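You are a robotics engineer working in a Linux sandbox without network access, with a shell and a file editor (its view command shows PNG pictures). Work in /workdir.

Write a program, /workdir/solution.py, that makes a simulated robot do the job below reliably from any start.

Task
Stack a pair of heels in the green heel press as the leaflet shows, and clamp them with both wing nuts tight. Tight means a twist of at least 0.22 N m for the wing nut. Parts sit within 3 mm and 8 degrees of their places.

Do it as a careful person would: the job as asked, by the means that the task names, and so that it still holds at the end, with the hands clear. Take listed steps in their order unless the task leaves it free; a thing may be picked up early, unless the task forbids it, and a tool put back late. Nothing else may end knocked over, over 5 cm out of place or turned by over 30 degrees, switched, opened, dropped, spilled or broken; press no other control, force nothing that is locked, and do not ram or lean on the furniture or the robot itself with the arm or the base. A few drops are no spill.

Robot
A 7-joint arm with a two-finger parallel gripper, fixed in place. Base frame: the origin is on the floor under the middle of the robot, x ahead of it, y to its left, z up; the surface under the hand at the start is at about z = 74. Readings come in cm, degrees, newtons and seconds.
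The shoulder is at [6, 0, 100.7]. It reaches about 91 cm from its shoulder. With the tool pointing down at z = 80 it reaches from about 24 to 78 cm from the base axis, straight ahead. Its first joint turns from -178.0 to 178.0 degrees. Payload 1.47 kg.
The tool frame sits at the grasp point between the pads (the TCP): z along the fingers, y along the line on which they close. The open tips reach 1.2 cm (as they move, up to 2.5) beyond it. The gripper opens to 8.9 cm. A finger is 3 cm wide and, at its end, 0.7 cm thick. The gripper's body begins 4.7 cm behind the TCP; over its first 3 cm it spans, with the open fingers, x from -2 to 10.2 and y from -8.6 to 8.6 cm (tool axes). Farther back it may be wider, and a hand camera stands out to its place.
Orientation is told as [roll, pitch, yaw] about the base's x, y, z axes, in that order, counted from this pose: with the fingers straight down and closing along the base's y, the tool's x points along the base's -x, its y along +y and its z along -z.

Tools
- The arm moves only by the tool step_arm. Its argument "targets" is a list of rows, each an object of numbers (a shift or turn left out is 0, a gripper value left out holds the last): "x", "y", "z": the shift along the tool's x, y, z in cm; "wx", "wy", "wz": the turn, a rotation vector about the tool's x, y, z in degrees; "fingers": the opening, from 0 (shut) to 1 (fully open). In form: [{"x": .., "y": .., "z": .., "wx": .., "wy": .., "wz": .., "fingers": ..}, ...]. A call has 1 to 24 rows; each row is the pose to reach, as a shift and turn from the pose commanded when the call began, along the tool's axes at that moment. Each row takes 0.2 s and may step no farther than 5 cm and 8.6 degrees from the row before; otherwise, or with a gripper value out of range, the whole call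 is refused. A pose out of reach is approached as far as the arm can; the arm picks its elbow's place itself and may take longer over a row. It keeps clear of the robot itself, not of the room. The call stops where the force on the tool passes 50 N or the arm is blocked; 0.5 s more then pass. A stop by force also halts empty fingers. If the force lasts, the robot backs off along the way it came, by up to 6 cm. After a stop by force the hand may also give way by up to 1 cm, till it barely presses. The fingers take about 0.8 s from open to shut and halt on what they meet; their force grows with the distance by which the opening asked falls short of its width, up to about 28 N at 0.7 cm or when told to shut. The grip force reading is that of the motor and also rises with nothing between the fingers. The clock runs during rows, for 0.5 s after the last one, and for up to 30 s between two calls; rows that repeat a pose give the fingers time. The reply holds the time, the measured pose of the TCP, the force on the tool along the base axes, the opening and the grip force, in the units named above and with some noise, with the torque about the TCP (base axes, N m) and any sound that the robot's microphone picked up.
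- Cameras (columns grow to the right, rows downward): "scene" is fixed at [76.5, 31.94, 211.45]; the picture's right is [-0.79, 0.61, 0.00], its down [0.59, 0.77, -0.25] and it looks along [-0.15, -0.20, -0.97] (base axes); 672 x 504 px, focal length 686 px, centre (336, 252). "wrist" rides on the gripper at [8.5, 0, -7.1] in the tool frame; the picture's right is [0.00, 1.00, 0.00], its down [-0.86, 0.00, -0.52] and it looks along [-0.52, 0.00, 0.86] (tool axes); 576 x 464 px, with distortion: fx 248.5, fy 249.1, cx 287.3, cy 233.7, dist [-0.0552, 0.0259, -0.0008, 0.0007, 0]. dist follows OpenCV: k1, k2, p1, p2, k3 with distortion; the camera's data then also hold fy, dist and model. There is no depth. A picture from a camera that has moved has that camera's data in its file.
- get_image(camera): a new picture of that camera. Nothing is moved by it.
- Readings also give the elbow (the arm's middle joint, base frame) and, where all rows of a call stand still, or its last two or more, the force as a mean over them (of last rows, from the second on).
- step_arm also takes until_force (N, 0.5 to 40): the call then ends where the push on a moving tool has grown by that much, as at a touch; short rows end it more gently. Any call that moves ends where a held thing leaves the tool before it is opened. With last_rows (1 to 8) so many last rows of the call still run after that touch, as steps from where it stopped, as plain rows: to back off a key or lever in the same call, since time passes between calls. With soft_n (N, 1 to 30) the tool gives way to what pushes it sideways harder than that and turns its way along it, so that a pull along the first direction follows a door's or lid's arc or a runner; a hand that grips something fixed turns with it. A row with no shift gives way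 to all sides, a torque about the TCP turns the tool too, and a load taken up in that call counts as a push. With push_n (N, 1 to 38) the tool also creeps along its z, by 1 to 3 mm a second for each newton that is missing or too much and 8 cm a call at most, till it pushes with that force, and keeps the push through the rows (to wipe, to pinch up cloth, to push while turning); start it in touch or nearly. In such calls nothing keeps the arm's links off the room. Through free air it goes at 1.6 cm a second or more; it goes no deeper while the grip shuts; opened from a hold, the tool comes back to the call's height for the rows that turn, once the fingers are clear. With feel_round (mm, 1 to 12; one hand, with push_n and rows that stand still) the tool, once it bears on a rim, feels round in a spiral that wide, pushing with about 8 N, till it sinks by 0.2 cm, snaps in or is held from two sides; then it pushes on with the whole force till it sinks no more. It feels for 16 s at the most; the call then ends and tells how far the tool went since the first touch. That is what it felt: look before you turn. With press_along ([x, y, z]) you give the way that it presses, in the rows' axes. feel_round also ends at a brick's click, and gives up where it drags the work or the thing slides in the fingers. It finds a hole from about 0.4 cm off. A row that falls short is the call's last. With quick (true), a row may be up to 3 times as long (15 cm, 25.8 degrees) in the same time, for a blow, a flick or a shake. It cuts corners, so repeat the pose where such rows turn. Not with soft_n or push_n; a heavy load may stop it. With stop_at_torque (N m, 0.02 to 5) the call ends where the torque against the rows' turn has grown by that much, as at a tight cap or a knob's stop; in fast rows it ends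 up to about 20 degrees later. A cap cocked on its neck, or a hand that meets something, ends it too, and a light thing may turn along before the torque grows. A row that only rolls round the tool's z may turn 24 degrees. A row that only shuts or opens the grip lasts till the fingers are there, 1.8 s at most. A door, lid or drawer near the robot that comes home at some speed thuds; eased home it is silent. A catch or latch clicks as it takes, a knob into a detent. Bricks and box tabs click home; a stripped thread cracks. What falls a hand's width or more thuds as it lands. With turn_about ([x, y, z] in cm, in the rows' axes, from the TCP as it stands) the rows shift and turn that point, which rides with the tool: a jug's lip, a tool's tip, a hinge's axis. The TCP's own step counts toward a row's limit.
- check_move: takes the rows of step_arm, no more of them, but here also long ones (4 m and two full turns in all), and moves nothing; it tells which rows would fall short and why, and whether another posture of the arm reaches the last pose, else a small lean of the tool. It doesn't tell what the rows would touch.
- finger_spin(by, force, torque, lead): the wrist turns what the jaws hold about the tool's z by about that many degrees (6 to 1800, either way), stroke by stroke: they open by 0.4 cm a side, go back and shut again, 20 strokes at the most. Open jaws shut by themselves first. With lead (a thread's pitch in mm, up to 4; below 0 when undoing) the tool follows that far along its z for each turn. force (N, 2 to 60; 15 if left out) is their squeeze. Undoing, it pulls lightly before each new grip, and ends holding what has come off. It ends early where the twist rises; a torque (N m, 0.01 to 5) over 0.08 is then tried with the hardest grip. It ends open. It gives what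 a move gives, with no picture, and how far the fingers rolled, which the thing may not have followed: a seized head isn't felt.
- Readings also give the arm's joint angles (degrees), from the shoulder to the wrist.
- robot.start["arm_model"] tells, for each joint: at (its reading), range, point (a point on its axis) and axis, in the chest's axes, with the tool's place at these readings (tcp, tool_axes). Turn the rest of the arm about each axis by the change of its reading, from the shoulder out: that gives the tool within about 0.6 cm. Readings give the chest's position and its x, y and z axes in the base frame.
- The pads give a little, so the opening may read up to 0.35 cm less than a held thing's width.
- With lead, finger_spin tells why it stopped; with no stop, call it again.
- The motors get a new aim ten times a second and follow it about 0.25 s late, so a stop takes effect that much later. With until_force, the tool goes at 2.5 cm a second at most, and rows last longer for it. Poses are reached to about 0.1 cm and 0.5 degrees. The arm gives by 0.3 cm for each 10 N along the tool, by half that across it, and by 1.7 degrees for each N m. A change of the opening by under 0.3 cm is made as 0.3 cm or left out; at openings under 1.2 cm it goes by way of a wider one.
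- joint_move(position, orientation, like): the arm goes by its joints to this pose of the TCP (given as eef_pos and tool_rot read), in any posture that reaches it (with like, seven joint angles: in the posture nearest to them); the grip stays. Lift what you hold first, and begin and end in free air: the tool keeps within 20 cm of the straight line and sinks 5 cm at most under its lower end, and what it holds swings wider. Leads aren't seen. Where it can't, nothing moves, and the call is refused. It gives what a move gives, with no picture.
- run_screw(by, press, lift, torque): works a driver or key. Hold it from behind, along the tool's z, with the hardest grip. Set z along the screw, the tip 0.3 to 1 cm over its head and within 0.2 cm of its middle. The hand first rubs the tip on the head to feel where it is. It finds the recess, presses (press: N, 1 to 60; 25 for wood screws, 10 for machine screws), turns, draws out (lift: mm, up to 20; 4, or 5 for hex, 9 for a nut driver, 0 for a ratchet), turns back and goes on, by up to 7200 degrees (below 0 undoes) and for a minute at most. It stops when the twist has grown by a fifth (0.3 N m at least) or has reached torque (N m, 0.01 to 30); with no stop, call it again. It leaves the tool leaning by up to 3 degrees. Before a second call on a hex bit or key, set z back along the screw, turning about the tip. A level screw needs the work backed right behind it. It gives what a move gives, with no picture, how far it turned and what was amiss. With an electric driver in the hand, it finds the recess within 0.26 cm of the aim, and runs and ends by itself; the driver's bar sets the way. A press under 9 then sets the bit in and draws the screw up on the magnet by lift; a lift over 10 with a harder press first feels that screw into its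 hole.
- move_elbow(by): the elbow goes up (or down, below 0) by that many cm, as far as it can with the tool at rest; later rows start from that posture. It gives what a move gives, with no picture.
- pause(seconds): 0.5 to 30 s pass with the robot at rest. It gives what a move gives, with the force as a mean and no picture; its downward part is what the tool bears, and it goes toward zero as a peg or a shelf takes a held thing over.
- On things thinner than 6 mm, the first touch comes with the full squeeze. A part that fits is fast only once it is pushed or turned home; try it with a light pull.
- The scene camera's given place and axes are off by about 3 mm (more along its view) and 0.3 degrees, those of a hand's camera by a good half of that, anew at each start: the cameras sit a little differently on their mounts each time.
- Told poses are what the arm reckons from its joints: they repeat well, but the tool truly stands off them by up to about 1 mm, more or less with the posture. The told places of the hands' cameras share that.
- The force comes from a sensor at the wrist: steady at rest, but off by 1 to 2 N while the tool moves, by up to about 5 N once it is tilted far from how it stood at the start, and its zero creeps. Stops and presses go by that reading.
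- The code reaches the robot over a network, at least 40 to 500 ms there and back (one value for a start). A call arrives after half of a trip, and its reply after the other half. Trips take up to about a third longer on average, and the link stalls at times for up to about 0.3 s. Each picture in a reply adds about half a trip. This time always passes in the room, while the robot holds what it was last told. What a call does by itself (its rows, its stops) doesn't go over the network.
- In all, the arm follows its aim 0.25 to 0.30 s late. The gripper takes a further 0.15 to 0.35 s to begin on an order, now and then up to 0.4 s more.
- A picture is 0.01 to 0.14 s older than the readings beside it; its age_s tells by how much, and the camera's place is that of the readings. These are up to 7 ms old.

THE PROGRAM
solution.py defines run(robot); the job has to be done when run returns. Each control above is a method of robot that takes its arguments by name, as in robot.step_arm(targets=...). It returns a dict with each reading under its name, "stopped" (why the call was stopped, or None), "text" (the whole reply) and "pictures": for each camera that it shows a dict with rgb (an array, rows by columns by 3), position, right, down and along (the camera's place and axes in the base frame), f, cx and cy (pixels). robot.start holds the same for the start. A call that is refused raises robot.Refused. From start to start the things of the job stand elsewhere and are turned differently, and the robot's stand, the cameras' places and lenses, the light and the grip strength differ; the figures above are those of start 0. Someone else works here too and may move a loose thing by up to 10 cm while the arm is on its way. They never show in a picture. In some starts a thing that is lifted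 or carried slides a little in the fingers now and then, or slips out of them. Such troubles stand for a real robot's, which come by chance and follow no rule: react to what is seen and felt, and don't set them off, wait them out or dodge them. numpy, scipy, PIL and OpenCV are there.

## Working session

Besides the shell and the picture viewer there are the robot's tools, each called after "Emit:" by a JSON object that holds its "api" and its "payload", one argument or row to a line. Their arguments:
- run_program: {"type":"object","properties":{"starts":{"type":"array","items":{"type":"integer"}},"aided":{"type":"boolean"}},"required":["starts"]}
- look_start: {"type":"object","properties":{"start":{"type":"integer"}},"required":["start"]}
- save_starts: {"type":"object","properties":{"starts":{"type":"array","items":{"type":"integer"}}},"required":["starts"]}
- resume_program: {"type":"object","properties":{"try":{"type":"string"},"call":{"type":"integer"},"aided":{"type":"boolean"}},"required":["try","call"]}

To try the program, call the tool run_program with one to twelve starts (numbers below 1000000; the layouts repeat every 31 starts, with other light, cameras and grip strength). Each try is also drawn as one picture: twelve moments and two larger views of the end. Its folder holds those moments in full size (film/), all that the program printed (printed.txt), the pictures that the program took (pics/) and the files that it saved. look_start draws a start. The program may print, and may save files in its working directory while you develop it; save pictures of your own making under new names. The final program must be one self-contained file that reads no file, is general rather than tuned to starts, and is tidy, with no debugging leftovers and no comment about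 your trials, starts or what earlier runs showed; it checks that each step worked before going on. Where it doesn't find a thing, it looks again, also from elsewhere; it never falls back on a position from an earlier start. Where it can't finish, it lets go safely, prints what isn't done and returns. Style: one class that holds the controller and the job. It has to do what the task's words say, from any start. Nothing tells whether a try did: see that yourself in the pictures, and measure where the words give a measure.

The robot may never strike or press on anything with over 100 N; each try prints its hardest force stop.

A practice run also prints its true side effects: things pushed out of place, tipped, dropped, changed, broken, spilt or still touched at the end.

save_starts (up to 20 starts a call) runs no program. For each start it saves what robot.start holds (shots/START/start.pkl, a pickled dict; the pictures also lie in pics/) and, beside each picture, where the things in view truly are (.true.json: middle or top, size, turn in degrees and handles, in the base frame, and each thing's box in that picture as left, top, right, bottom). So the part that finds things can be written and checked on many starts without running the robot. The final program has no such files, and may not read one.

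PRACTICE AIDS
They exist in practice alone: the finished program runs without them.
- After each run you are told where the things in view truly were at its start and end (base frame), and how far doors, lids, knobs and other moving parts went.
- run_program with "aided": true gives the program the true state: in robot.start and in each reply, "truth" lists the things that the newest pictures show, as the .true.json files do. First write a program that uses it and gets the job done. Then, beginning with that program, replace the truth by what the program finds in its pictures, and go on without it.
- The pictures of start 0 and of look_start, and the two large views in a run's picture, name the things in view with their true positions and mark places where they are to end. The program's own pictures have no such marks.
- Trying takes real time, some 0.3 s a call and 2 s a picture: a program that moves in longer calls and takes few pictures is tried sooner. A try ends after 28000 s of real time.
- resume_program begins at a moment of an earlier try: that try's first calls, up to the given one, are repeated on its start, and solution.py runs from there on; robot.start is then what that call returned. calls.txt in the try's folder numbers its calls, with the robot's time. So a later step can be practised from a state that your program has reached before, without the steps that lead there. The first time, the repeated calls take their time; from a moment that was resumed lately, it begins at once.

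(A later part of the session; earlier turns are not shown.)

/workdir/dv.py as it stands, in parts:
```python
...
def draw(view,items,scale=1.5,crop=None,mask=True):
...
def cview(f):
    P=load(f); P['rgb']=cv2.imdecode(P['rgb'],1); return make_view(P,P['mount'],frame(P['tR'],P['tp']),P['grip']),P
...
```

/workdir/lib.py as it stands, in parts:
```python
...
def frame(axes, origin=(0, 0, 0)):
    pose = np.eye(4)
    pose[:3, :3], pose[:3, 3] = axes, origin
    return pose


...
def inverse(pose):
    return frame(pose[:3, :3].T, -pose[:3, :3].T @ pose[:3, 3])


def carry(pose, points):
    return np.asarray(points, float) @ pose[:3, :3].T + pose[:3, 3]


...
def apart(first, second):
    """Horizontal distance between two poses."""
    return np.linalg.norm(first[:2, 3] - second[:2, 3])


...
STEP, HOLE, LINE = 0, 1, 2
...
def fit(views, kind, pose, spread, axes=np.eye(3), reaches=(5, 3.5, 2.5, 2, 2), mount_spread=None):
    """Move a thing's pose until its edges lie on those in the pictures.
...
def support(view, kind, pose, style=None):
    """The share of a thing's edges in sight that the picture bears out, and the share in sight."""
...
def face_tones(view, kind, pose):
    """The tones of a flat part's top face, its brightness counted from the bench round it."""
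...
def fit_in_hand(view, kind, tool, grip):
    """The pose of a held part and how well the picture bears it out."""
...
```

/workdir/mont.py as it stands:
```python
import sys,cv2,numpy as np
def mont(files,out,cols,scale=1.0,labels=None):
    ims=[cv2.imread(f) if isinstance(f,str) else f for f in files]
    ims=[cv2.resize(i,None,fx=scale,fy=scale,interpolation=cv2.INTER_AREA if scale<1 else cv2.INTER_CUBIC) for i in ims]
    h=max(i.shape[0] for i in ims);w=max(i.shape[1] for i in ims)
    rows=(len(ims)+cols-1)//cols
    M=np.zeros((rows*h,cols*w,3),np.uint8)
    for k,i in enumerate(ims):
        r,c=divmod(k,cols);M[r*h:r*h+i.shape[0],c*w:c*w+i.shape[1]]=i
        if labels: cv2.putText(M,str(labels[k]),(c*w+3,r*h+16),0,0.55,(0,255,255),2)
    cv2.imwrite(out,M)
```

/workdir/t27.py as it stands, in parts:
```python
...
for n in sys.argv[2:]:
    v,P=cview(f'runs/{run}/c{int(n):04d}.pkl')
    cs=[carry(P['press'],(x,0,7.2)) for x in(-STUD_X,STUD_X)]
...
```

```bash
cd /workdir && cat src/d_finding.py
```

```text
# ---------------------------------------------------------------------------- finding

def ramp(values, zero, one):
    return np.clip((values - zero) / (one - zero), 0, 1)


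def heights(kind, pose):
    return carry(pose, MODELS[kind].skin)[:, 2]


def spot_press(view):
    """Likely poses of the press, best first: green patches of its size and shape."""
    cell = 0.5
    tones, seen, points = plan_view(view, (30, 0, BENCH_Z + PLATE_TOP), 80, cell)
    green = ramp(tones[..., 1], -0.19, -0.29) * ramp(tones[..., 2], -0.38, -0.3)
    green = np.where(seen, green, 0).astype(np.float32)
    middle = (len(green) - 1) / 2
    best, best_yaw = np.zeros_like(green), np.zeros_like(green)
    for yaw in range(0, 180, 3):
        aligned = cv2.getRotationMatrix2D((middle, middle), yaw, 1)
        turned = cv2.warpAffine(green, aligned, green.shape)
        inner, outer = (cv2.boxFilter(turned, -1, size, normalize=False)
                        for size in ((51, 19), (59, 27)))
        score = cv2.warpAffine((2 * inner - outer) / (51 * 19), aligned, green.shape,
                               flags=cv2.WARP_INVERSE_MAP | cv2.INTER_LINEAR)
        best_yaw[score > best] = yaw
        best = np.maximum(best, score)
    return [(best[at], shift(*points[at][:2], BENCH_Z) @ turn(Z, best_yaw[at]))
            for at in summits(best, 0.25, 20, 3)]


def confirm_press(view, guess):
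    """The press's pose, the right way round, if its white heel outlines show near the guess."""
    poses = [fit([view], PRESS, guess @ shift(x, y) @ turn(Z, yaw), (1, 1, 0.05, 0, 0, 3),
                 reaches=(7, 5, 3.5, 2.5, 2))
             for x, y, yaw in product((0, -1, 1), (0, -1, 1), (0, 180))]
    best = max(poses, key=lambda pose: support(view, PRESS, pose)[0])
    return best if support(view, PRESS, best)[0] > 0.5 else None


def spot_leaflets(views, press):
    """Poses of the cards that stand behind the press: paper within an outline, none round it."""
    lower = np.linspace(-19, 19, 12)[:, None] * (1, 0, 0) + (0, 0, 0.7)
    slope = np.array([0, 0.5, 0.866])
    side = np.linspace(1, 16, 8)[:, None] * slope + (21, 0, 0.7)
    rims = [(lower, 0.9 * slope), (side, (-0.9, 0, 0)), (side * (-1, 1, 1), (0.9, 0, 0))]
    places = box(np.arange(-80, 30, 0.75), np.arange(9, 30, 0.75), (0,))
    papers = [(ramp(tones[..., 2], -0.1, -0.18) * ramp(tones[..., 0], -0.9, -0.6))
              for tones in (cv2.GaussianBlur(view.tones, (0, 0), 1.2) for view in views)]
    rated = []
    for yaw in range(-9, 10, 3):
        score = np.zeros(len(places))
        for rim, inward in rims:
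            total = count = 0
            inner, outer = (carry(press, places[:, None] + carry(turn(Z, yaw), points))
                            for points in (rim + inward, rim - inward))
            for view, paper in zip(views, papers):
                inner_at, outer_at = project(view, inner), project(view, outer)
                seen = sample(view.usable, inner_at) * sample(view.usable, outer_at)
                total += (seen * (sample(paper, inner_at) - sample(paper, outer_at))).sum(1)
                count += seen.sum(1, dtype=float)
            score += total / (count + 3)
        rated += [(score[i], press @ shift(*places[i]) @ turn(Z, yaw))
                  for i in np.nonzero(score > 0.8)[0]]
    found = []
    for score, pose in sorted(rated, key=lambda entry: -entry[0]):
        if all(apart(pose, other) > 41 for other in found):
            found.append(fit(views, LEAFLET, pose, (0.7, 0.7, 0.2, 0, 0, 2)))
    return found


def outline_places(view, kinds, centre, half, height, yaws, cell, least, count):
    """Poses at which the top face of one of the kinds, at that height, matches the edges."""
    margin = int(max(np.linalg.norm(MODELS[kind].outline, axis=1).max() for kind in kinds) / cell)
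    tones, seen, points = plan_view(view, (*centre[:2], height), half + (margin + 1) * cell, cell)
    tried = list(product(kinds, yaws))
    outlines = [(carry(turn(Z, yaw), MODELS[kind].top[::2, :3]),
                 carry(turn(Z, yaw), MODELS[kind].top[::2, 3:6])) for kind, yaw in tried]
    score, which = sweep(edge_field(tones, seen), cell, outlines, margin + 1)
    places = []
    for row, column in summits(score, least, int(1.5 / cell), count):
        kind, yaw = tried[which[row, column]]
        x, y, _ = points[row + margin + 1, column + margin + 1]
        places.append(shift(x, y, height - MODELS[kind].thickness) @ turn(Z, yaw))
    return places


def face_tones(view, kind, pose):
    """The tones of a flat part's top face, its brightness counted from the bench round it."""
    model = MODELS[kind]
    rim = model.top[:, :3]
    inward = np.cross(UP, model.top[:, 3:6])
    face = carry(pose, np.r_[rim + 0.45 * inward, rim + 0.8 * inward])
    ring = carry(pose, np.r_[rim - 1.6 * inward, rim - 2.6 * inward, rim - 3.6 * inward])
    face, ring = (sample(view.tones, project(view, points))[in_sight(view, points)]
                  for points in (face, ring))
    if len(face) < 10:
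        return np.full(3, 9.0)
    bench = ring[(abs(ring[:, 1:]) < 0.09).all(1), 0]
    return np.median(face, 0) - (np.median(bench) if len(bench) > 10 else 0, 0, 0)


def colour_gap(tones, kind, shaded=False):
    """How far tones are from a part's colour; a `shaded` face may be darker than a level one."""
    gap = tones - MODELS[kind].colour
    gap[..., 0] -= shaded * np.clip(gap[..., 0], -0.5, 0.1)
    return np.linalg.norm(gap / (0.35, 0.12, 0.13), axis=-1)


def sighting(view, kind, pose):
    """A part as one picture shows it; `trust` tells how well, and how much of it, is seen."""
    agree, seen = support(view, kind, pose)
    if kind == NUT:
        sound = agree > 0.45 and brass_overlap(view, pose) > 0.55
    else:
        holes, holes_seen = support(view, kind, pose, HOLE)
        sound = (agree > (0.55 if kind in LAYERS else 0.68) and holes > 0.35 and holes_seen > 0.4
                 and colour_gap(face_tones(view, kind, pose), kind) < 2.4)
    return SimpleNamespace(kind=kind, pose=pose, views=[view], agree=agree, fallen=False,
                           trust=agree * seen if sound and seen > 0.5 else 0.0)


def unseen(kind, pose, fallen=False):
    """A part that is taken to be at a pose; a `fallen` one may lie on or against anything."""
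    return SimpleNamespace(kind=kind, pose=pose, views=[], trust=0.1, fallen=fallen)


def settle_flat(views, kind, pose):
    """Fit a flat part as lying level, or as propped up on something if that fits clearly better."""
    reaches = (6, 5, 3.5, 2.5, 2, 2)
    flat = fit(views, kind, pose, (0.5, 0.5, 0.05, 0, 0, 8), reaches=reaches)
    propped = fit(views, kind, flat, (0.5, 0.5, 0.7, 4, 6, 3), flat[:3, :3], reaches)
    gain = np.mean([support(v, kind, propped)[0] - support(v, kind, flat)[0] for v in views])
    propped = raised(propped, max(0, BENCH_Z - 0.05 - heights(kind, propped).min()))
    moved = abs(heights(kind, propped) - heights(kind, flat)).max()
    return propped if (gain > 0.02 if kind == CAUL else gain > 0.1 and moved > 0.4) else flat


def spot_bars(view, kind, centre, half, bottoms):
    found = [sighting(view, kind, settle_flat([view], kind, pose)) for bottom in bottoms
             for pose in outline_places(view, [kind], centre, half, bottom + MODELS[kind].thickness,
                                        range(0, 180, 2), 0.25, 0.35, 3)
             if colour_gap(face_tones(view, kind, pose), kind) < 3]
    return sorted((part for part in found if part.trust), key=lambda part: -part.trust)[:1]


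def spot_layers(view, centre, half, bottom):
    found = []
    for pose in outline_places(view, LAYERS, centre, half, bottom + LAYER_THICKNESS,
                               range(0, 360, 15), 0.2, 0.38, 25):
        tones = face_tones(view, LAYERS[-1], pose)
        kind = min(LAYERS, key=lambda kind: colour_gap(tones, kind))
        if colour_gap(tones, kind) < 2.6 and all(apart(pose, part.pose) > 3 for part in found):
            part = sighting(view, kind, settle_flat([view], kind, pose))
            if part.trust:
                found.append(part)
    return found


def brass(view):
    """How much each pixel looks like brass."""
    if not hasattr(view, "brass"):
        _, red, yellow = np.moveaxis(cv2.GaussianBlur(view.tones, (0, 0), 0.7), 2, 0)
        likeness = ramp(yellow - 0.9 * red, 0.17, 0.3) * ramp(yellow, 0.15, 0.3)
        view.brass = cv2.morphologyEx(likeness, cv2.MORPH_CLOSE, np.ones((3, 3)))
    return view.brass * view.usable


def nut_image(view, pose, corner, size):
    image = np.zeros((size, size), np.uint8)
    for piece in MODELS[NUT].pieces:
        pixels = (project(view, carry(pose, piece)) - corner) * 16
        cv2.fillConvexPoly(image, cv2.convexHull(pixels.astype(np.int32)), 1, shift=4)
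    return image


def nut_window(view, pose):
    """Corner and size of a square of the picture round a nut."""
    middle = carry(pose, (0, 0, 1.1))
    half = int(3.6 * view.focal[0] / ((middle - view.eye[:3, 3]) @ view.eye[:3, 2]).clip(5))
    return project(view, middle).round() - half, 2 * half + 1


def cut_out(image, corner, size):
    return cv2.warpAffine(image, np.c_[np.eye(2), -corner], (size, size))


def brass_overlap(view, pose):
    window = nut_window(view, pose)
    drawn = nut_image(view, pose, *window) * cut_out(view.usable, *window)
    seen = cut_out(brass(view), *window)
    return (drawn * seen).sum() / max(np.maximum(drawn, seen).sum(), 1)


def on_level(view, pixel, height):
    """The point at a given height that shows at a pixel."""
    ray = cv2.undistortPoints(np.array([[(pixel - view.centre) / view.focal]]), np.eye(3),
                              view.lens)[0, 0]
    ray = view.eye[:3, :3] @ np.r_[ray, 1]
    return view.eye[:3, 3] + ray * (height - view.eye[2, 3]) / min(ray[2], -1e-3)


UPRIGHT = np.eye(4)
ON_ITS_SIDE = shift(0, 1.15, HUB_RADIUS) @ turn(X, 90)
WINGS_DOWN = shift(0, 0.33, 0) @ turn(X, 121) @ shift(0, HUB_RADIUS, -HUB_HEIGHT)
ON_ITS_HEAD = shift(z=WING[:, 1].max()) @ turn(X, 180)
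NUT_RESTS = (UPRIGHT, ON_ITS_SIDE, WINGS_DOWN, ON_ITS_HEAD, ON_ITS_SIDE @ turn(Z, 18),
             ON_ITS_SIDE @ turn(Z, -18))


def under_nut(pose):
    """The level frame under a nut's middle, from which its rests are counted."""
    x, y, _ = carry(pose, (0, 0, 1.15))
    bottom = min(carry(pose, piece)[:, 2].min() for piece in MODELS[NUT].pieces)
    if not 45 < tilt(pose) < 160:
        return shift(x, y, bottom) @ turn(Z, heading(pose))
    return shift(x, y, bottom) @ turn(Z, np.degrees(np.arctan2(pose[0, 2], -pose[1, 2])))


def settle_nut(views, unders):
    """The pose that fits best among all the ways in which a nut may rest on some frames."""
    poses = [fit(views, NUT, under @ rest, (0.4, 0.4, 0.05, 0, 0, 10))
             for under, rest in product(unders, NUT_RESTS)]
    return max(poses, key=lambda pose: sum(support(view, NUT, pose)[0] for view in views))


def nut_places(view, centre, half, bottom):
    """For each patch of brass, the frames on which a nut would cover it in each of its rests."""
    _, _, stats, middles = cv2.connectedComponentsWithStats((brass(view) > 0.5).astype(np.uint8))
    for area, middle in zip(stats[1:, cv2.CC_STAT_AREA], middles[1:]):
        x, y, _ = point = on_level(view, middle, bottom + 1)
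        size = area * ((point - view.eye[:3, 3]) @ view.eye[:3, 2] / view.focal[0]) ** 2
        if not 1.8 < size < 14 or abs(point[:2] - centre[:2]).max() > half:
            continue
        unders = []
        for rest in NUT_RESTS[:4]:
            poses = []
            for yaw in range(0, 360, 15):
                pose = shift(x, y, bottom) @ turn(Z, yaw) @ rest
                corner, width = nut_window(view, pose)
                drawn = np.argwhere(nut_image(view, pose, corner, width)).mean(0)[::-1] + corner
                poses.append(shift(*(point - on_level(view, drawn, bottom + 1))) @ pose)
            unders.append(max(poses, key=lambda pose: brass_overlap(view, pose)) @ inverse(rest))
        yield unders


def spot_nuts(view, centre, half, bottom):
    found = []
    for unders in nut_places(view, centre, half, bottom):
        part = sighting(view, NUT, settle_nut([view], unders))
        if part.trust and all(apart(part.pose, other.pose) > 2 for other in found):
            found.append(part)
    return found


def leaning_places(view, kind, centre, half):
    """Poses at which one face of a flat part, tilted any way and at any height, matches edges."""
    cell, rim = 0.3, MODELS[kind].top[::2, :6] * (1, 1, 0, 1, 1, 0)
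    yaws = range(0, 360, 15) if kind in LAYERS else range(0, 180, 2)
    ways = range(0, 180, 30) if kind in LAYERS else [0]
    warps = [size * turn(Z, yaw - way)[:3, :3] * (1, squash, 1) @ turn(Z, way)[:3, :3]
             for size, squash, yaw, way in product((0.92, 1.02, 1.13), (1.13, 1, 0.85, 0.7, 0.55),
                                                   yaws, ways) if squash != 1 or way == 0]
    outlines = [(rim[:, :3] @ warp.T, rim[:, 3:] @ warp.T) for warp in warps]
    margin = int(1.3 * abs(rim).max() / cell) + 1
    tones, seen, points = plan_view(view, centre, half + margin * cell, cell)
    coloured = cv2.dilate(ramp(colour_gap(tones, kind, True), 1.9, 1.3), np.ones((5, 5)))
    field = edge_field(tones, seen) * coloured.astype(np.float32)
    score, which = sweep(field, cell, outlines, margin)
    for row, column in summits(score, 0.25, 2, 40):
        matched = points[row + margin, column + margin] + outlines[which[row, column]][0]
        matched = carry(inverse(view.eye), matched)
        _, turns, shifts, _ = cv2.solvePnPGeneric(
            rim[:, :3].copy(), matched[:, :2] / matched[:, 2:], np.eye(3), None,
            flags=cv2.SOLVEPNP_IPPE)
        for rotation, origin in zip(turns, shifts):
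            yield (view.eye @ twist(np.r_[origin.ravel(), np.degrees(rotation.ravel())])
                   @ shift(z=-MODELS[kind].thickness))


def has_its_colour(view, kind, pose):
    """Whether a part's colour shows at a pose, in whatever light falls on it there."""
    if kind == NUT:
        return brass_overlap(view, pose) > 0.4
    return colour_gap(face_tones(view, kind, pose), kind, True) < 1.8


def has_room(kind, pose, obstacles):
    """Whether a part could be at a pose without being inside the bench or a known thing."""
    skin = carry(pose, MODELS[kind].skin)
    core = 0.6 * skin + 0.4 * skin.mean(0)
    return skin[:, 2].min() > BENCH_Z - 0.4 and gaps(core, obstacles).min() > -0.25


def borne_out(views, kind, pose):
    """The share of a part's edges in sight that several pictures bear out."""
    agree, seen = np.array([support(view, kind, pose) for view in views]).T
    return agree @ seen / (seen.sum() + 0.3)


def lies_plainly(kind, pose):
    """Whether a part rests on the bench alone."""
    return heights(kind, pose).min() < BENCH_Z + 0.3 and (kind == NUT or tilt(pose) < 2.5)


def fallen_places(view, kind, centre):
    """Rough poses of a part that lies anyhow near a place, as one picture suggests them."""
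    if kind == NUT:
        poses = (under @ rest for bottom in (0, PLATE_TOP, 4.5, BAR_TOP)
                 for unders in nut_places(view, centre, 14, BENCH_Z + bottom)
                 for under, rest in zip(unders, NUT_RESTS))
    else:
        poses = leaning_places(view, kind, centre, 14)
    poses = (pose for pose in poses if has_its_colour(view, kind, pose))
    return [shift(*depth * unit(pose[:3, 3] - view.eye[:3, 3])) @ pose
            for pose in islice(poses, 32 if kind == NUT else 10) for depth in (-0.6, 0.6)]


def spot_fallen(views, kind, centre, obstacles, chance):
    """The pose of a part that lies anyhow near a place, from pictures on all sides; or None."""
    views = [copy(view, obstacles) for view in views]

    def rated(guess):
        pose = fit(views, kind, guess, (1, 1, 1, 12, 12, 12), reaches=(9, 7, 5, 4, 3, 2.5, 2))
        coloured = sum(has_its_colour(view, kind, pose) for view in views) > 1
        sound = coloured and has_room(kind, pose, obstacles)
        return SimpleNamespace(pose=pose, agree=borne_out(views, kind, pose) if sound else 0)

    found = [rated(guess) for view in views for guess in fallen_places(view, kind, centre)]
    for index, jolt in enumerate(chance.normal(0, (0.6, 0.6, 0.4, 12, 12, 25), (60, 6))):
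        found.sort(key=lambda entry: -entry.agree)
        if not found or found[0].agree > 0.7:
            break
        found.append(rated(found[index % 3 % len(found)].pose @ twist(jolt)))
    best = max(found, key=lambda entry: entry.agree, default=None)
    if best is None or best.agree < 0.48:
        return None
    if kind != NUT and best.pose[2, 2] < 0:
        return best.pose @ shift(z=MODELS[kind].thickness) @ turn(Y, 180)
    return best.pose


def sharpness(part):
    """How good a sighting is: much of the part seen, and from near by."""
    if not part.views:
        return 0.0
    return part.trust / np.linalg.norm(part.views[-1].eye[:3, 3] - part.pose[:3, 3])


def better_of(old, new):
    """What to believe of a part that is sighted again near its known place."""
    view, sharper = new.views[-1], max(old, new, key=sharpness)
    if old.kind not in LAYERS and old.views:
        views = old.views[-2:] + [view]
        if old.kind == NUT:
            pose = settle_nut(views, [under_nut(old.pose), under_nut(new.pose)])
        else:
            pose = settle_flat(views, old.kind, sharper.pose)
        both = sighting(view, old.kind, pose)
        if both.trust and both.agree > new.agree - 0.15:
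            both.trust, both.views = max(old.trust, new.trust), views
            return both
    return new if sharpness(new) > 0.8 * sharpness(old) or apart(old.pose, new.pose) > 0.8 else old


def lingers(view, part):
    """Whether a part's colour still shows at its known place."""
    if part.kind == NUT:
        return brass_overlap(view, part.pose) > 0.3
    return colour_gap(face_tones(view, part.kind, part.pose), part.kind) < 1.1


def looks_bare(tones, seen):
    """The cells of a plan view that have the bench's colour and no sharp edge."""
    slope = np.hypot(*(cv2.Sobel(tones[..., 0], cv2.CV_32F, *order, scale=0.125)
                       for order in ((1, 0), (0, 1))))
    odd = ((abs(tones[..., 1:]) > 0.085).any(2) | (slope > 0.11)) & seen
    odd = cv2.morphologyEx(odd.astype(np.uint8), cv2.MORPH_CLOSE, np.ones((3, 3)))
    return cv2.morphologyEx(odd, cv2.MORPH_OPEN, np.ones((3, 3))) == 0


def fit_in_hand(view, kind, tool, grip):
    """The pose of a held part and how well the picture bears it out."""
    pads = tool @ shift(z=1.9)
    best = 0.0, tool @ grip
    for slide, sink, swing in sorted(product((0, -0.6, 0.6), (0, 0.6, -0.6), (0, -18, 18)),
                                     key=np.count_nonzero):
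        guess = pads @ shift(slide, 0, sink) @ turn(Y, swing) @ inverse(pads) @ tool @ grip
        pose = fit([view], kind, guess, (0.4, 0.2, 0.15, 2, 4, 5), tool[:3, :3],
                   (12, 9, 6, 4, 3, 2.5, 2))
        agree, seen = support(view, kind, pose)
        if agree > best[0] and seen > 0.2:
            best = agree, pose
        if best[0] > 0.7:
            break
    return best[1], best[0]
```

View /workdir/v/a.png

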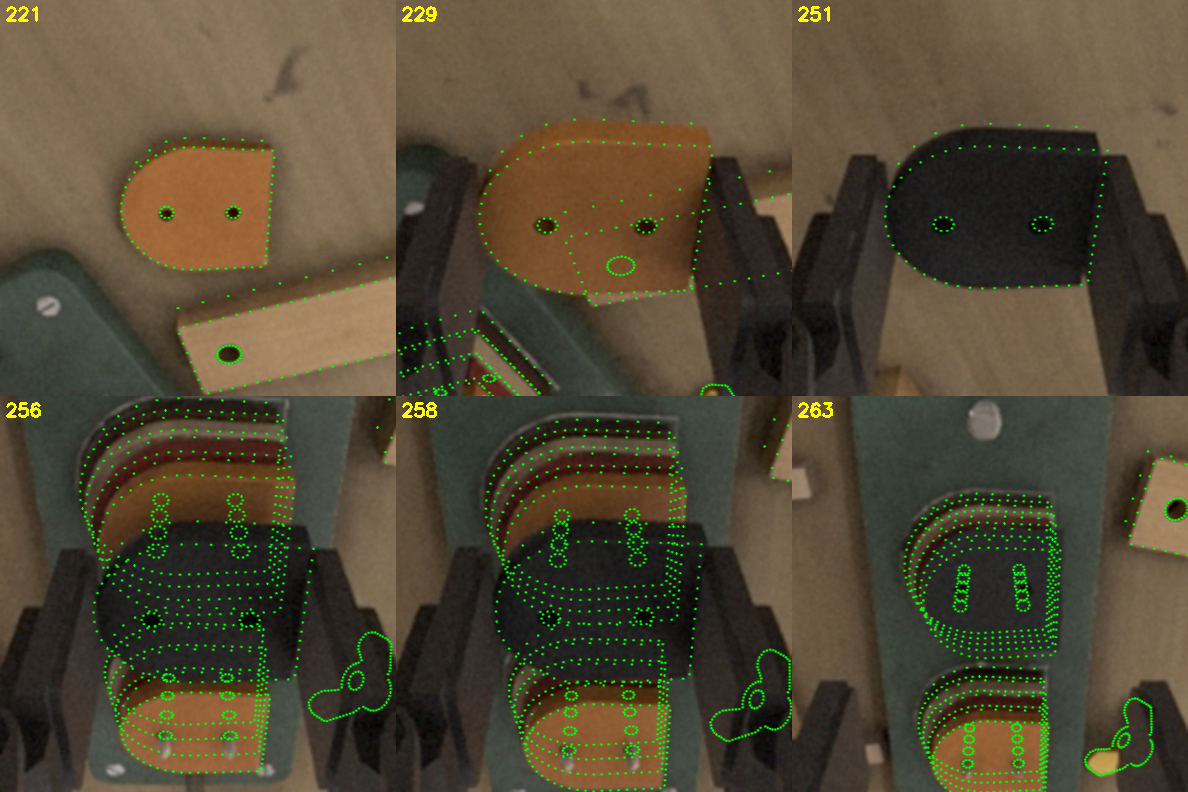

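```bash
cd /workdir && cat > t32.py <<'E'
import sys
from dv import *
run=sys.argv[1]; ims=[]; R=int(os.environ.get('R',90))
for n in sys.argv[2:]:
    v,P=cview(f'runs/{run}/c{int(n):04d}.pkl'); tool=frame(P['tR'],P['tp'])
    c=np.array(eval(os.environ['C'])) if 'C' in os.environ else P['stacked'][-1][1][:3,3]
    v.rgb=np.clip(255*(v.rgb/255)**.8,0,255)
    ims.append(draw(v,[],396/2/R,(c,R),False)); cv2.putText(ims[-1],n,(5,20),0,.6,(0,255,255),2)
while len(ims)%3: ims.append(ims[0]*0)
cv2.imwrite('v/a.png',np.vstack([np.hstack(ims[i:i+3]) for i in range(0,len(ims),3)]))
E
ls runs/049_start205/c0[23]*.pkl | xargs -n1 basename | tr '\n' ' '; C="(61.4,0,79)" R=100 python3 t32.py 049_start205 240 263 279 285 299 326 2>&1 | tail -1; ls runs/049_start205/ | grep -v pkl; ls runs/049_start205/film | head -20
```

```text
c0203.pkl c0207.pkl c0210.pkl c0213.pkl c0216.pkl c0219.pkl c0221.pkl c0229.pkl c0233.pkl c0240.pkl c0243.pkl c0251.pkl c0256.pkl c0258.pkl c0263.pkl c0266.pkl c0274.pkl c0279.pkl c0285.pkl c0287.pkl c0295.pkl c0300.pkl c0312.pkl c0320.pkl c0324.pkl c0336.pkl c0344.pkl c0348.pkl c0361.pkl c0369.pkl c0373.pkl c0385.pkl c0393.pkl c0397.pkl FileNotFoundError: [Errno 2] No such file or directory: 'runs/049_start205/c0299.pkl'
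bare.png
calls.txt
film
film.png
log.txt
pics
printed.txt
solution.py
00_0s.png
01_60s.png
02_109s.png
03_178s.png
04_282s.png
05_432s.png
06_590s.png
07_809s.png
08_998s.png
09_1231s.png
10_1437s.png
11_1732s.png
```

```bash
cd /workdir && C="(61.4,1,79)" R=100 python3 t32.py 049_start205 240 263 279 285 300 324 2>&1 | tail -1; grep -n "" runs/049_start205/log.txt | sed -n '/FETCH wooden caul at call 285/,/FETCH wooden caul at call 312/p' | cut -c1-200 | sed -n 14,32p;  grep -n "" runs/049_start205/log.txt | sed -n '/FETCH wooden caul at call 486/,/FETCH pressure bar/p' | cut -c1-200 | sed -n 14,32p
```

```text
353:      #296 join   t523 [45.4, -2.36, 85.23] [0.2, -0.2, 168.1] F[-0.1, 0.3, -0.1] T[-0.03, 0.01, 0.0] w3.60  q [ -5  -4   2 142   0  42   9] dq 5
354:      #297 join   t525 [61.47, 0.02, 91.36] [-0.2, -0.4, 90.1] F[-0.1, 0.0, -0.5] T[0.01, 0.02, 0.01] w3.60  q [  1  19  -1 102   1  59  89] dq 3
355:      #298 join   t526 [61.51, 0.02, 87.44] [-0.3, -0.4, 90.2] F[-0.1, 0.0, -0.5] T[0.0, 0.02, -0.01] w3.60  q [  1  21  -1 105   1  54  89] dq 3
356:      #299 step (2, {'x': -0.03, 'z': 1.25, 'wx': -0.09, 'wz': 0.11})  t528 [61.45, 0.06, 86.18] [-0.3, -0.4, 90.2] F[0.2, 0.2, -0.6] T[-0.04, 0.05, 0.01] w3.60 
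357:      #300 picture
358:    grip wooden caul [-1.93 -0.01  2.67] up [-0.    0.01 -1.  ] x [-1. -0.  0.] shift 0.09 final True agree 0.83 
359:      #301 step (2, {'y': -0.05, 'z': 0.43, 'wx': -0.62, 'wy': 0.24, 'wz': 0.24})  t529 [61.61, 0.12, 85.74] [0.4, -0.1, 89.7] F[0.2, 0.3, -0.6] T[-0.04, 0.04, 0.01] w3.60 
360:      #302 step (15, {'x': 0.06, 'y': 0.1, 'z': 1.04, 'wx': 0.08, 'wy': -0.06, 'wz': -0.26}) {'until_force': 3} t532 [61.47, 0.04, 84.69] [0.4, -0.1, 89.7] F[-0.1, 0.1, -0.5] T[0.0, 0.01, 0.01] w3
361:      #303 step (7, {'z': 1.99}) {'until_force': 14} t534 [61.5, 0.05, 83.04] [0.3, 0.1, 89.7] F[-2.2, 0.5, 4.8] T[-0.14, 0.11, 0.03] w3.60 
362:      #304 step (15, {'z': 1.34}) {'until_force': 9} t537 [61.52, 0.08, 83.02] [0.2, 0.2, 89.9] F[-0.3, 0.6, 0.7] T[-0.06, 0.06, 0.01] w3.60 stopped in row 8: the force on the tool changed by as m
363:      #305 step (4, {'z': -4.21})  t538 [61.5, 0.03, 87.17] [0.5, -0.4, 89.9] F[0.4, 0.1, -0.8] T[0.0, 0.09, 0.01] w3.60 
364:      #306 join   t540 [50.99, -19.26, 88.69] [0.5, -0.3, 119.8] F[0.2, -0.1, -0.6] T[-0.02, 0.04, 0.02] w3.60  q [-17   9  -6 119   1  52  36] dq 0
365:      #307 join   t541 [50.97, -19.21, 80.65] [0.7, -0.2, 119.9] F[0.0, 0.1, -0.8] T[-0.01, 0.02, 0.01] w3.60  q [-17  18  -6 123   2  40  35] dq 3
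366:  set down (50.00 -17.50 74.00 y120.0 t0.0)
367:      #308 step (8, {'y': -0.06, 'z': 3.28, 'wx': 0.38, 'wy': 0.04, 'wz': -0.15}) {'until_force': 4} t544 [50.99, -19.15, 77.4] [0.0, -0.1, 120.4] F[0.2, 0.3, -0.3] T[-0.03, 0.04, 0.01] w3.60 
368:      #309 step (16, {'z': 1.73}) {'until_force': 4} t546 [51.07, -19.16, 76.66] [0.1, -0.4, 120.3] F[0.5, 0.2, -0.5] T[-0.03, 0.08, 0.0] w3.60 stopped in row 10: the force on the tool changed by 
369:      #310 step (1, {'fingers': 0.58})  t548 [51.05, -19.15, 76.66] [-0.2, 0.0, 120.4] F[0.1, 0.2, -0.1] T[-0.01, 0.04, 0.01] w5.20 
370:      #311 step (6, {'y': -0.02, 'z': -7.0})  t549 [51.07, -19.16, 83.74] [-0.2, 0.0, 120.4] F[0.2, 0.4, -0.1] T[-0.04, 0.05, 0.01] w5.20 
371:      #312 picture
595:      #497 step (2, {'x': -0.27, 'y': -0.06, 'z': 1.21, 'wx': -0.11, 'wy': 0.1, 'wz': 0.03})  t854 [61.52, 0.01, 86.5] [0.3, 11.4, 90.2] F[0.0, -0.5, -0.5] T[0.08, 0.03, -0.02] w3.60 
596:      #498 picture
597:    grip wooden caul [-2.57 -0.02  2.46] up [ 0.2   0.   -0.98] x [-0.98 -0.   -0.2 ] shift 0.18 final True agree 0.87 
598:      #499 step (2, {'y': 0.02, 'z': 0.04, 'wx': 0.11, 'wy': 0.3, 'wz': 0.13})  t856 [61.49, -0.07, 86.54] [0.5, 11.9, 90.2] F[0.4, -0.4, -0.6] T[0.05, 0.09, -0.02] w3.60 
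599:      #500 picture
600:    grip wooden caul [-2.56 -0.02  2.44] up [ 0.21  0.   -0.98] x [-0.98 -0.   -0.21] shift 0.07 final True agree 0.86 
601:      #501 step (2, {'x': -0.18, 'z': 0.51, 'wx': 0.21, 'wz': 0.12})  t857 [61.55, 0.05, 85.98] [0.0, 12.1, 89.6] F[0.4, -0.4, -0.5] T[0.06, 0.09, -0.01] w3.60 
602:      #502 step (14, {'x': -0.17, 'y': 0.05, 'z': 1.02, 'wx': -0.16, 'wy': -0.18, 'wz': -0.46}) {'until_force': 3} t860 [61.49, -0.05, 84.98] [0.2, 11.5, 90.1] F[0.5, -0.6, -0.4] T[0.1, 0.09, -0.0
603:      #503 step (7, {'x': -0.4, 'z': 1.99}) {'until_force': 14} t862 [61.49, 0.02, 82.96] [0.2, 11.6, 90.1] F[0.7, -0.2, 0.1] T[-0.01, 0.11, -0.02] w3.60 
604:      #504 step (12, {'x': -0.2, 'z': 0.99}) {'until_force': 9} t865 [61.56, 0.03, 82.8] [0.2, 11.9, 90.1] F[-0.1, -0.5, 2.3] T[-0.04, 0.15, -0.08] w3.60 stopped in row 10: the force on the tool c
605:      #505 step (1, {'fingers': 0.55})  t866 [61.48, 0.02, 82.68] [0.0, 11.7, 90.1] F[0.4, -0.1, 0.1] T[0.02, 0.09, -0.01] w4.91 
606:      #506 step (6, {'x': 1.42, 'z': -6.85})  t868 [61.51, 0.05, 89.74] [0.0, 11.7, 90.1] F[0.6, -0.5, -0.4] T[0.07, 0.11, -0.03] w4.91 
607:      #507 picture
608:FETCH pressure bar at call 507 cpu 80
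```

View /workdir/v/a.png

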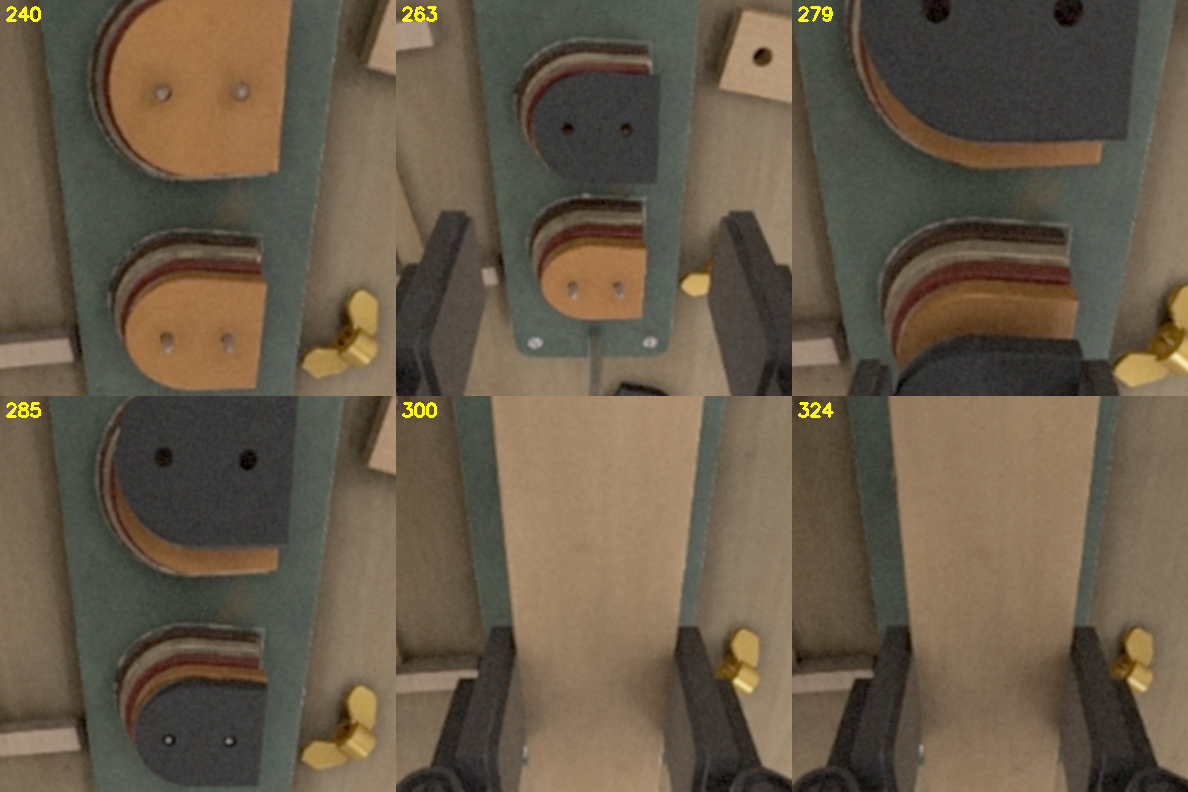

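```bash
cd /workdir && cat > t33.py <<'E'
import sys
from dv import *
run='049_start205'; ims=[]
for n in (251,256,258):
    v,P=cview(f'runs/{run}/c{n:04d}.pkl'); tool=frame(P['tR'],P['tp'])
    k,g=P['held'][:2]
    pose,ag=fit_in_hand(v,k,tool,g)
    print(n,P['grip'],g[:3,3],(inverse(tool)@pose)[:3,3],ag,support(v,k,pose,HOLE),support(v,k,pose,STEP))
    if n==251: g0=inverse(tool)@pose
    p0=fit([v],k,tool@g0,(0.4,0.2,0.15,2,4,5),tool[:3,:3],(12,9,6,4,3,2.5,2))
    print('   from first',(inverse(tool)@p0)[:3,3],support(v,k,p0),support(v,k,p0,HOLE),support(v,k,tool@g0),support(v,k,tool@g0,HOLE))
    c=carry(tool,(0,0,2.2))
    v.rgb=np.clip(255*(v.rgb/255)**.6,0,255)
    ims.append(np.vstack([draw(v,[],3,(c,70),False),draw(v,[(k,pose)],3,(c,70),True)]))
cv2.imwrite('v/a.png',np.hstack(ims))
E
python3 t33.py
```

```text
251 4.52 [0.   0.05 2.45] [-0.12  0.02  2.51] 0.8175231771136291 (np.float64(0.7271084732963291), 1.0) (np.float64(0.8651098633332606), 0.6229508196721312)
   from first [-0.16  0.02  2.55] (np.float64(0.8311193323557039), 0.7160493827160493) (np.float64(0.7650337138002065), 1.0) (np.float64(0.8175231771136291), 0.7160493827160493) (np.float64(0.7271084732963291), 1.0)
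256 4.52 [-0.12  0.02  2.51] [-0.62  0.02  3.01] 0.7200612653175015 (np.float64(0.44431261324437343), 1.0) (np.float64(0.865192134829674), 0.6333333333333333)
   from first [-0.24  0.03  2.49] (np.float64(0.5842824699675049), 0.7125) (np.float64(0.6938010185418442), 1.0) (np.float64(0.7119748454728249), 0.7037037037037037) (np.float64(0.7360923378660308), 1.0)
258 4.52 [-0.62  0.02  3.01] [-0.54 -0.02  2.98] 0.7105605138340038 (np.float64(0.5690569937471239), 1.0) (np.float64(0.785036050721835), 0.6333333333333333)
   from first [-0.17  0.02  2.53] (np.float64(0.7068095066689275), 0.7125) (np.float64(0.712447939250578), 1.0) (np.float64(0.5754328139826765), 0.7160493827160493) (np.float64(0.5862693186125029), 1.0)
```

View /workdir/v/a.png

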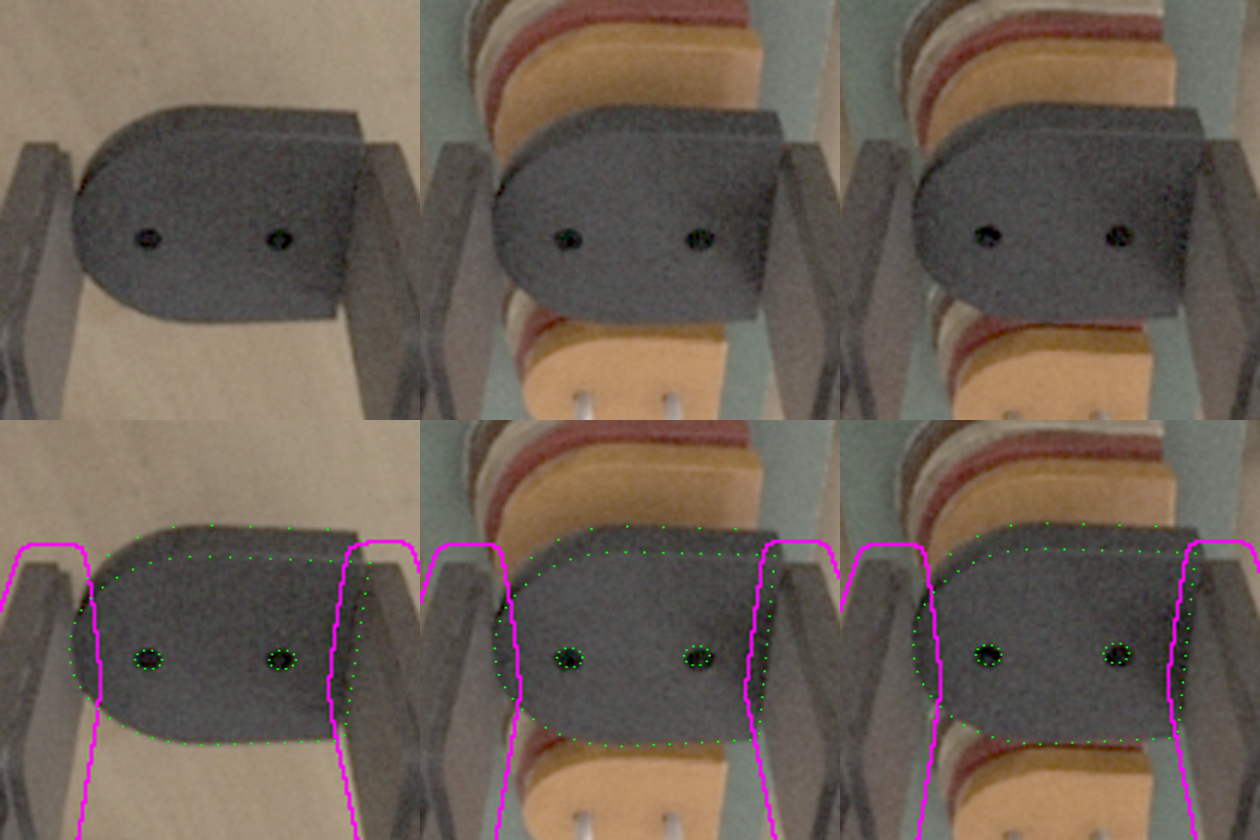

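```bash
cd /workdir && cat > t34.py <<'E'
import sys
from dv import *
run='049_start205'; ims=[]
for n in (195,221,203,229):
    v,P=cview(f'runs/{run}/c{n:04d}.pkl'); tool=frame(P['tR'],P['tp'])
    if P['held']: k,pose=P['held'][0],tool@P['held'][1]
    else: k,pose=min(P['loose'],key=lambda it:apart(it[1],tool))[:2]
    print(n,k,face_tones(v,k,pose))
    ims.append(draw(v,[],4,(pose[:3,3],50 if n in(195,221) else 50),False))
cv2.imwrite('v/a.png',np.vstack([np.hstack(ims[:2]),np.hstack(ims[2:])]))
E
python3 t34.py
```

```text
195 tan lift [-0.06  0.28  0.26]
221 tan lift [-0.1   0.31  0.38]
203 tan lift [-0.4   0.26  0.16]
229 tan lift [-0.29  0.29  0.33]
```

View /workdir/v/a.png

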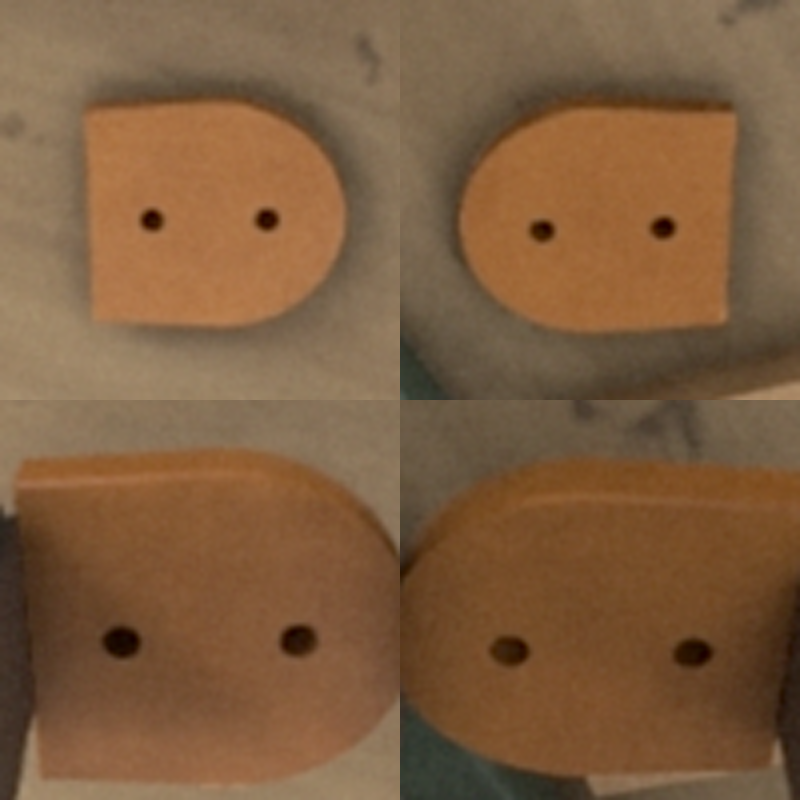

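```bash
cd /workdir && sed -n '/FETCH wing nut/,$p' runs/049_start207/log.txt | grep -E 'FETCH|grasp|grip|HUNT|MISHAP|feel|set down|SOUND' | cut -c1-170 | head -90
```

```text
FETCH wing nut at call 372 cpu 61
  grasp wing nut (15.03 -44.23 73.98 y165.4 t0.0) tool y165 lean 0 span 1.6 open 3.1 cost -10 final True 
    grip wing nut [0.1  0.11 2.81] up [-0.02  0.02 -1.  ] x [ 1.    0.01 -0.02] shift 0.20 final True agree 0.84 
    grip wing nut [0.17 0.06 2.72] up [-0.02  0.02 -1.  ] x [ 1.    0.   -0.02] shift 0.12 final True agree 0.86 
      #390 step (3, {}) {'push_n': 6, 'feel_round': 3, 'press_along': [0.022687333572781482, -0.022681494064626898, 0.9994852848953576]} t770 [28.25, -37.45, 85.06] [1.3,
  feel [-0.01, 0.06, -0.02] dz -0.31 stopped in row 3: it sank and bears again, or is held from t
FETCH wing nut at call 395 cpu 64
  grasp wing nut (57.66 -41.44 74.84 y42.9 t90.0) tool y-47 lean 10 span 4.4 open 5.9 cost 18 final True 
    grip wing nut [-0.49 -0.04  1.93] up [ 0.99  0.01 -0.17] x [ 0.   -1.   -0.01] shift 0.20 final True agree 0.73 
  set down (46.69 -31.69 74.80 y45.0 t90.0)
FETCH wing nut at call 413 cpu 67
  grasp wing nut (46.80 -31.75 75.33 y46.0 t121.0) tool y-44 lean 0 span 4.4 open 5.9 cost 54 final False 
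    grip wing nut [-0.8  -0.01  1.11] up [ 0.88 -0.02  0.48] x [-0.02 -1.   -0.  ] shift 0.17 final False agree 0.87 
  set down (44.04 -30.26 75.33 y105.0 t121.0)
FETCH wing nut at call 435 cpu 70
  grasp wing nut (44.11 -30.24 75.29 y104.2 t121.0) tool y-166 lean 63 span 4.4 open 5.9 cost 11 final True 
    grip wing nut [0.28 0.04 3.16] up [-0.82  0.01 -0.57] x [ 0.01  1.   -0.  ] shift 0.15 final True agree 0.79 
  set down (45.00 -30.00 74.00 y180.0 t0.0)
FETCH wing nut at call 456 cpu 75
  grasp wing nut (45.05 -30.13 74.00 y-179.5 t0.0) tool y-180 lean 0 span 1.6 open 3.1 cost -10 final True 
    grip wing nut [0.31 0.08 2.99] up [ 0.02 -0.   -1.  ] x [ 1.   -0.    0.02] shift 0.41 final True agree 0.74 
    grip wing nut [0.36 0.11 3.05] up [ 0.04  0.   -1.  ] x [1.   0.   0.04] shift 0.12 final True agree 0.84 
      #474 step (3, {}) {'push_n': 6, 'feel_round': 3, 'press_along': [-0.036643708706556144, -0.0017441561925094877, 0.9993268717148585]} t945 [43.19, -52.45, 85.71] [-0
  feel [0.0, 0.28, -0.38] dz -0.37 stopped in row 3: it sank and bears again, or is held from t
MISHAP the wing nut slipped out of the fingers
HUNT wing nut views 4 (43.19 -52.25 82.27 y100.4 t0.3) cpu 12  call 490
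FETCH wing nut at call 490 cpu 94
MISHAP the wing nut is no longer where it was
FETCH wing nut at call 494 cpu 95
MISHAP the wing nut is no longer where it was
FETCH wing nut at call 498 cpu 95
MISHAP the wing nut is no longer where it was
FETCH wing nut at call 504 cpu 97
MISHAP the wing nut is no longer where it was
FETCH wing nut at call 511 cpu 101
MISHAP the wing nut is no longer where it was
FETCH wing nut at call 518 cpu 105
MISHAP the wing nut is no longer where it was
FETCH wing nut at call 524 cpu 112
MISHAP the wing nut is no longer where it was
FETCH wing nut at call 531 cpu 114
MISHAP the wing nut is no longer where it was
FETCH wing nut at call 536 cpu 115
MISHAP the wing nut is no longer where it was
FETCH wing nut at call 541 cpu 115
MISHAP the wing nut is no longer where it was
FETCH wing nut at call 547 cpu 121
MISHAP the wing nut is no longer where it was
FETCH wing nut at call 554 cpu 123
MISHAP the wing nut is no longer where it was
FETCH wing nut at call 559 cpu 124
MISHAP the wing nut is no longer where it was
FETCH wing nut at call 564 cpu 125
MISHAP the wing nut is no longer where it was
FETCH wing nut at call 572 cpu 132
MISHAP the wing nut is no longer where it was
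FETCH wing nut at call 579 cpu 135
MISHAP the wing nut is no longer where it was
FETCH wing nut at call 588 cpu 139
MISHAP the wing nut is no longer where it was
FETCH wing nut at call 595 cpu 142
MISHAP there was no room to grip the wing nut
FETCH wing nut at call 603 cpu 161
MISHAP there was no room to grip the wing nut
FETCH wing nut at call 605 cpu 175
MISHAP there was no room to grip the wing nut
FETCH wing nut at call 607 cpu 189
MISHAP there was no room to grip the wing nut
FETCH wing nut at call 609 cpu 203
MISHAP the wing nut is no longer where it was
FETCH wing nut at call 618 cpu 204
MISHAP the wing nut is no longer where it was
FETCH wing nut at call 625 cpu 206
MISHAP the wing nut is no longer where it was
FETCH wing nut at call 632 cpu 211
  grasp wing nut (39.14 -57.18 76.30 y89.5 t180.0) tool y-105 lean 17 span 1.5 open 2.6 cost 120 final False 
MISHAP the fingers met something beside the wing nut
HUNT wing nut views 4 (43.20 -52.23 82.28 y100.4 t0.5) cpu 9  call 653
FETCH wing nut at call 653 cpu 243
MISHAP the wing nut is no longer where it was
FETCH wing nut at call 657 cpu 244
MISHAP the wing nut is no longer where it was
FETCH wing nut at call 663 cpu 246
MISHAP the wing nut is no longer where it was
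FETCH wing nut at call 670 cpu 248
MISHAP the wing nut is no longer where it was
FETCH wing nut at call 674 cpu 250
HUNT wing nut views 4 (43.21 -52.20 82.26 y100.2 t0.8) cpu 19  call 714
  grasp wing nut (43.21 -52.20 82.26 y100.2 t0.8) tool y-80 lean 1 span 1.6 open 3.1 cost -5 final True 
MISHAP the wing nut slipped out of the fingers
```

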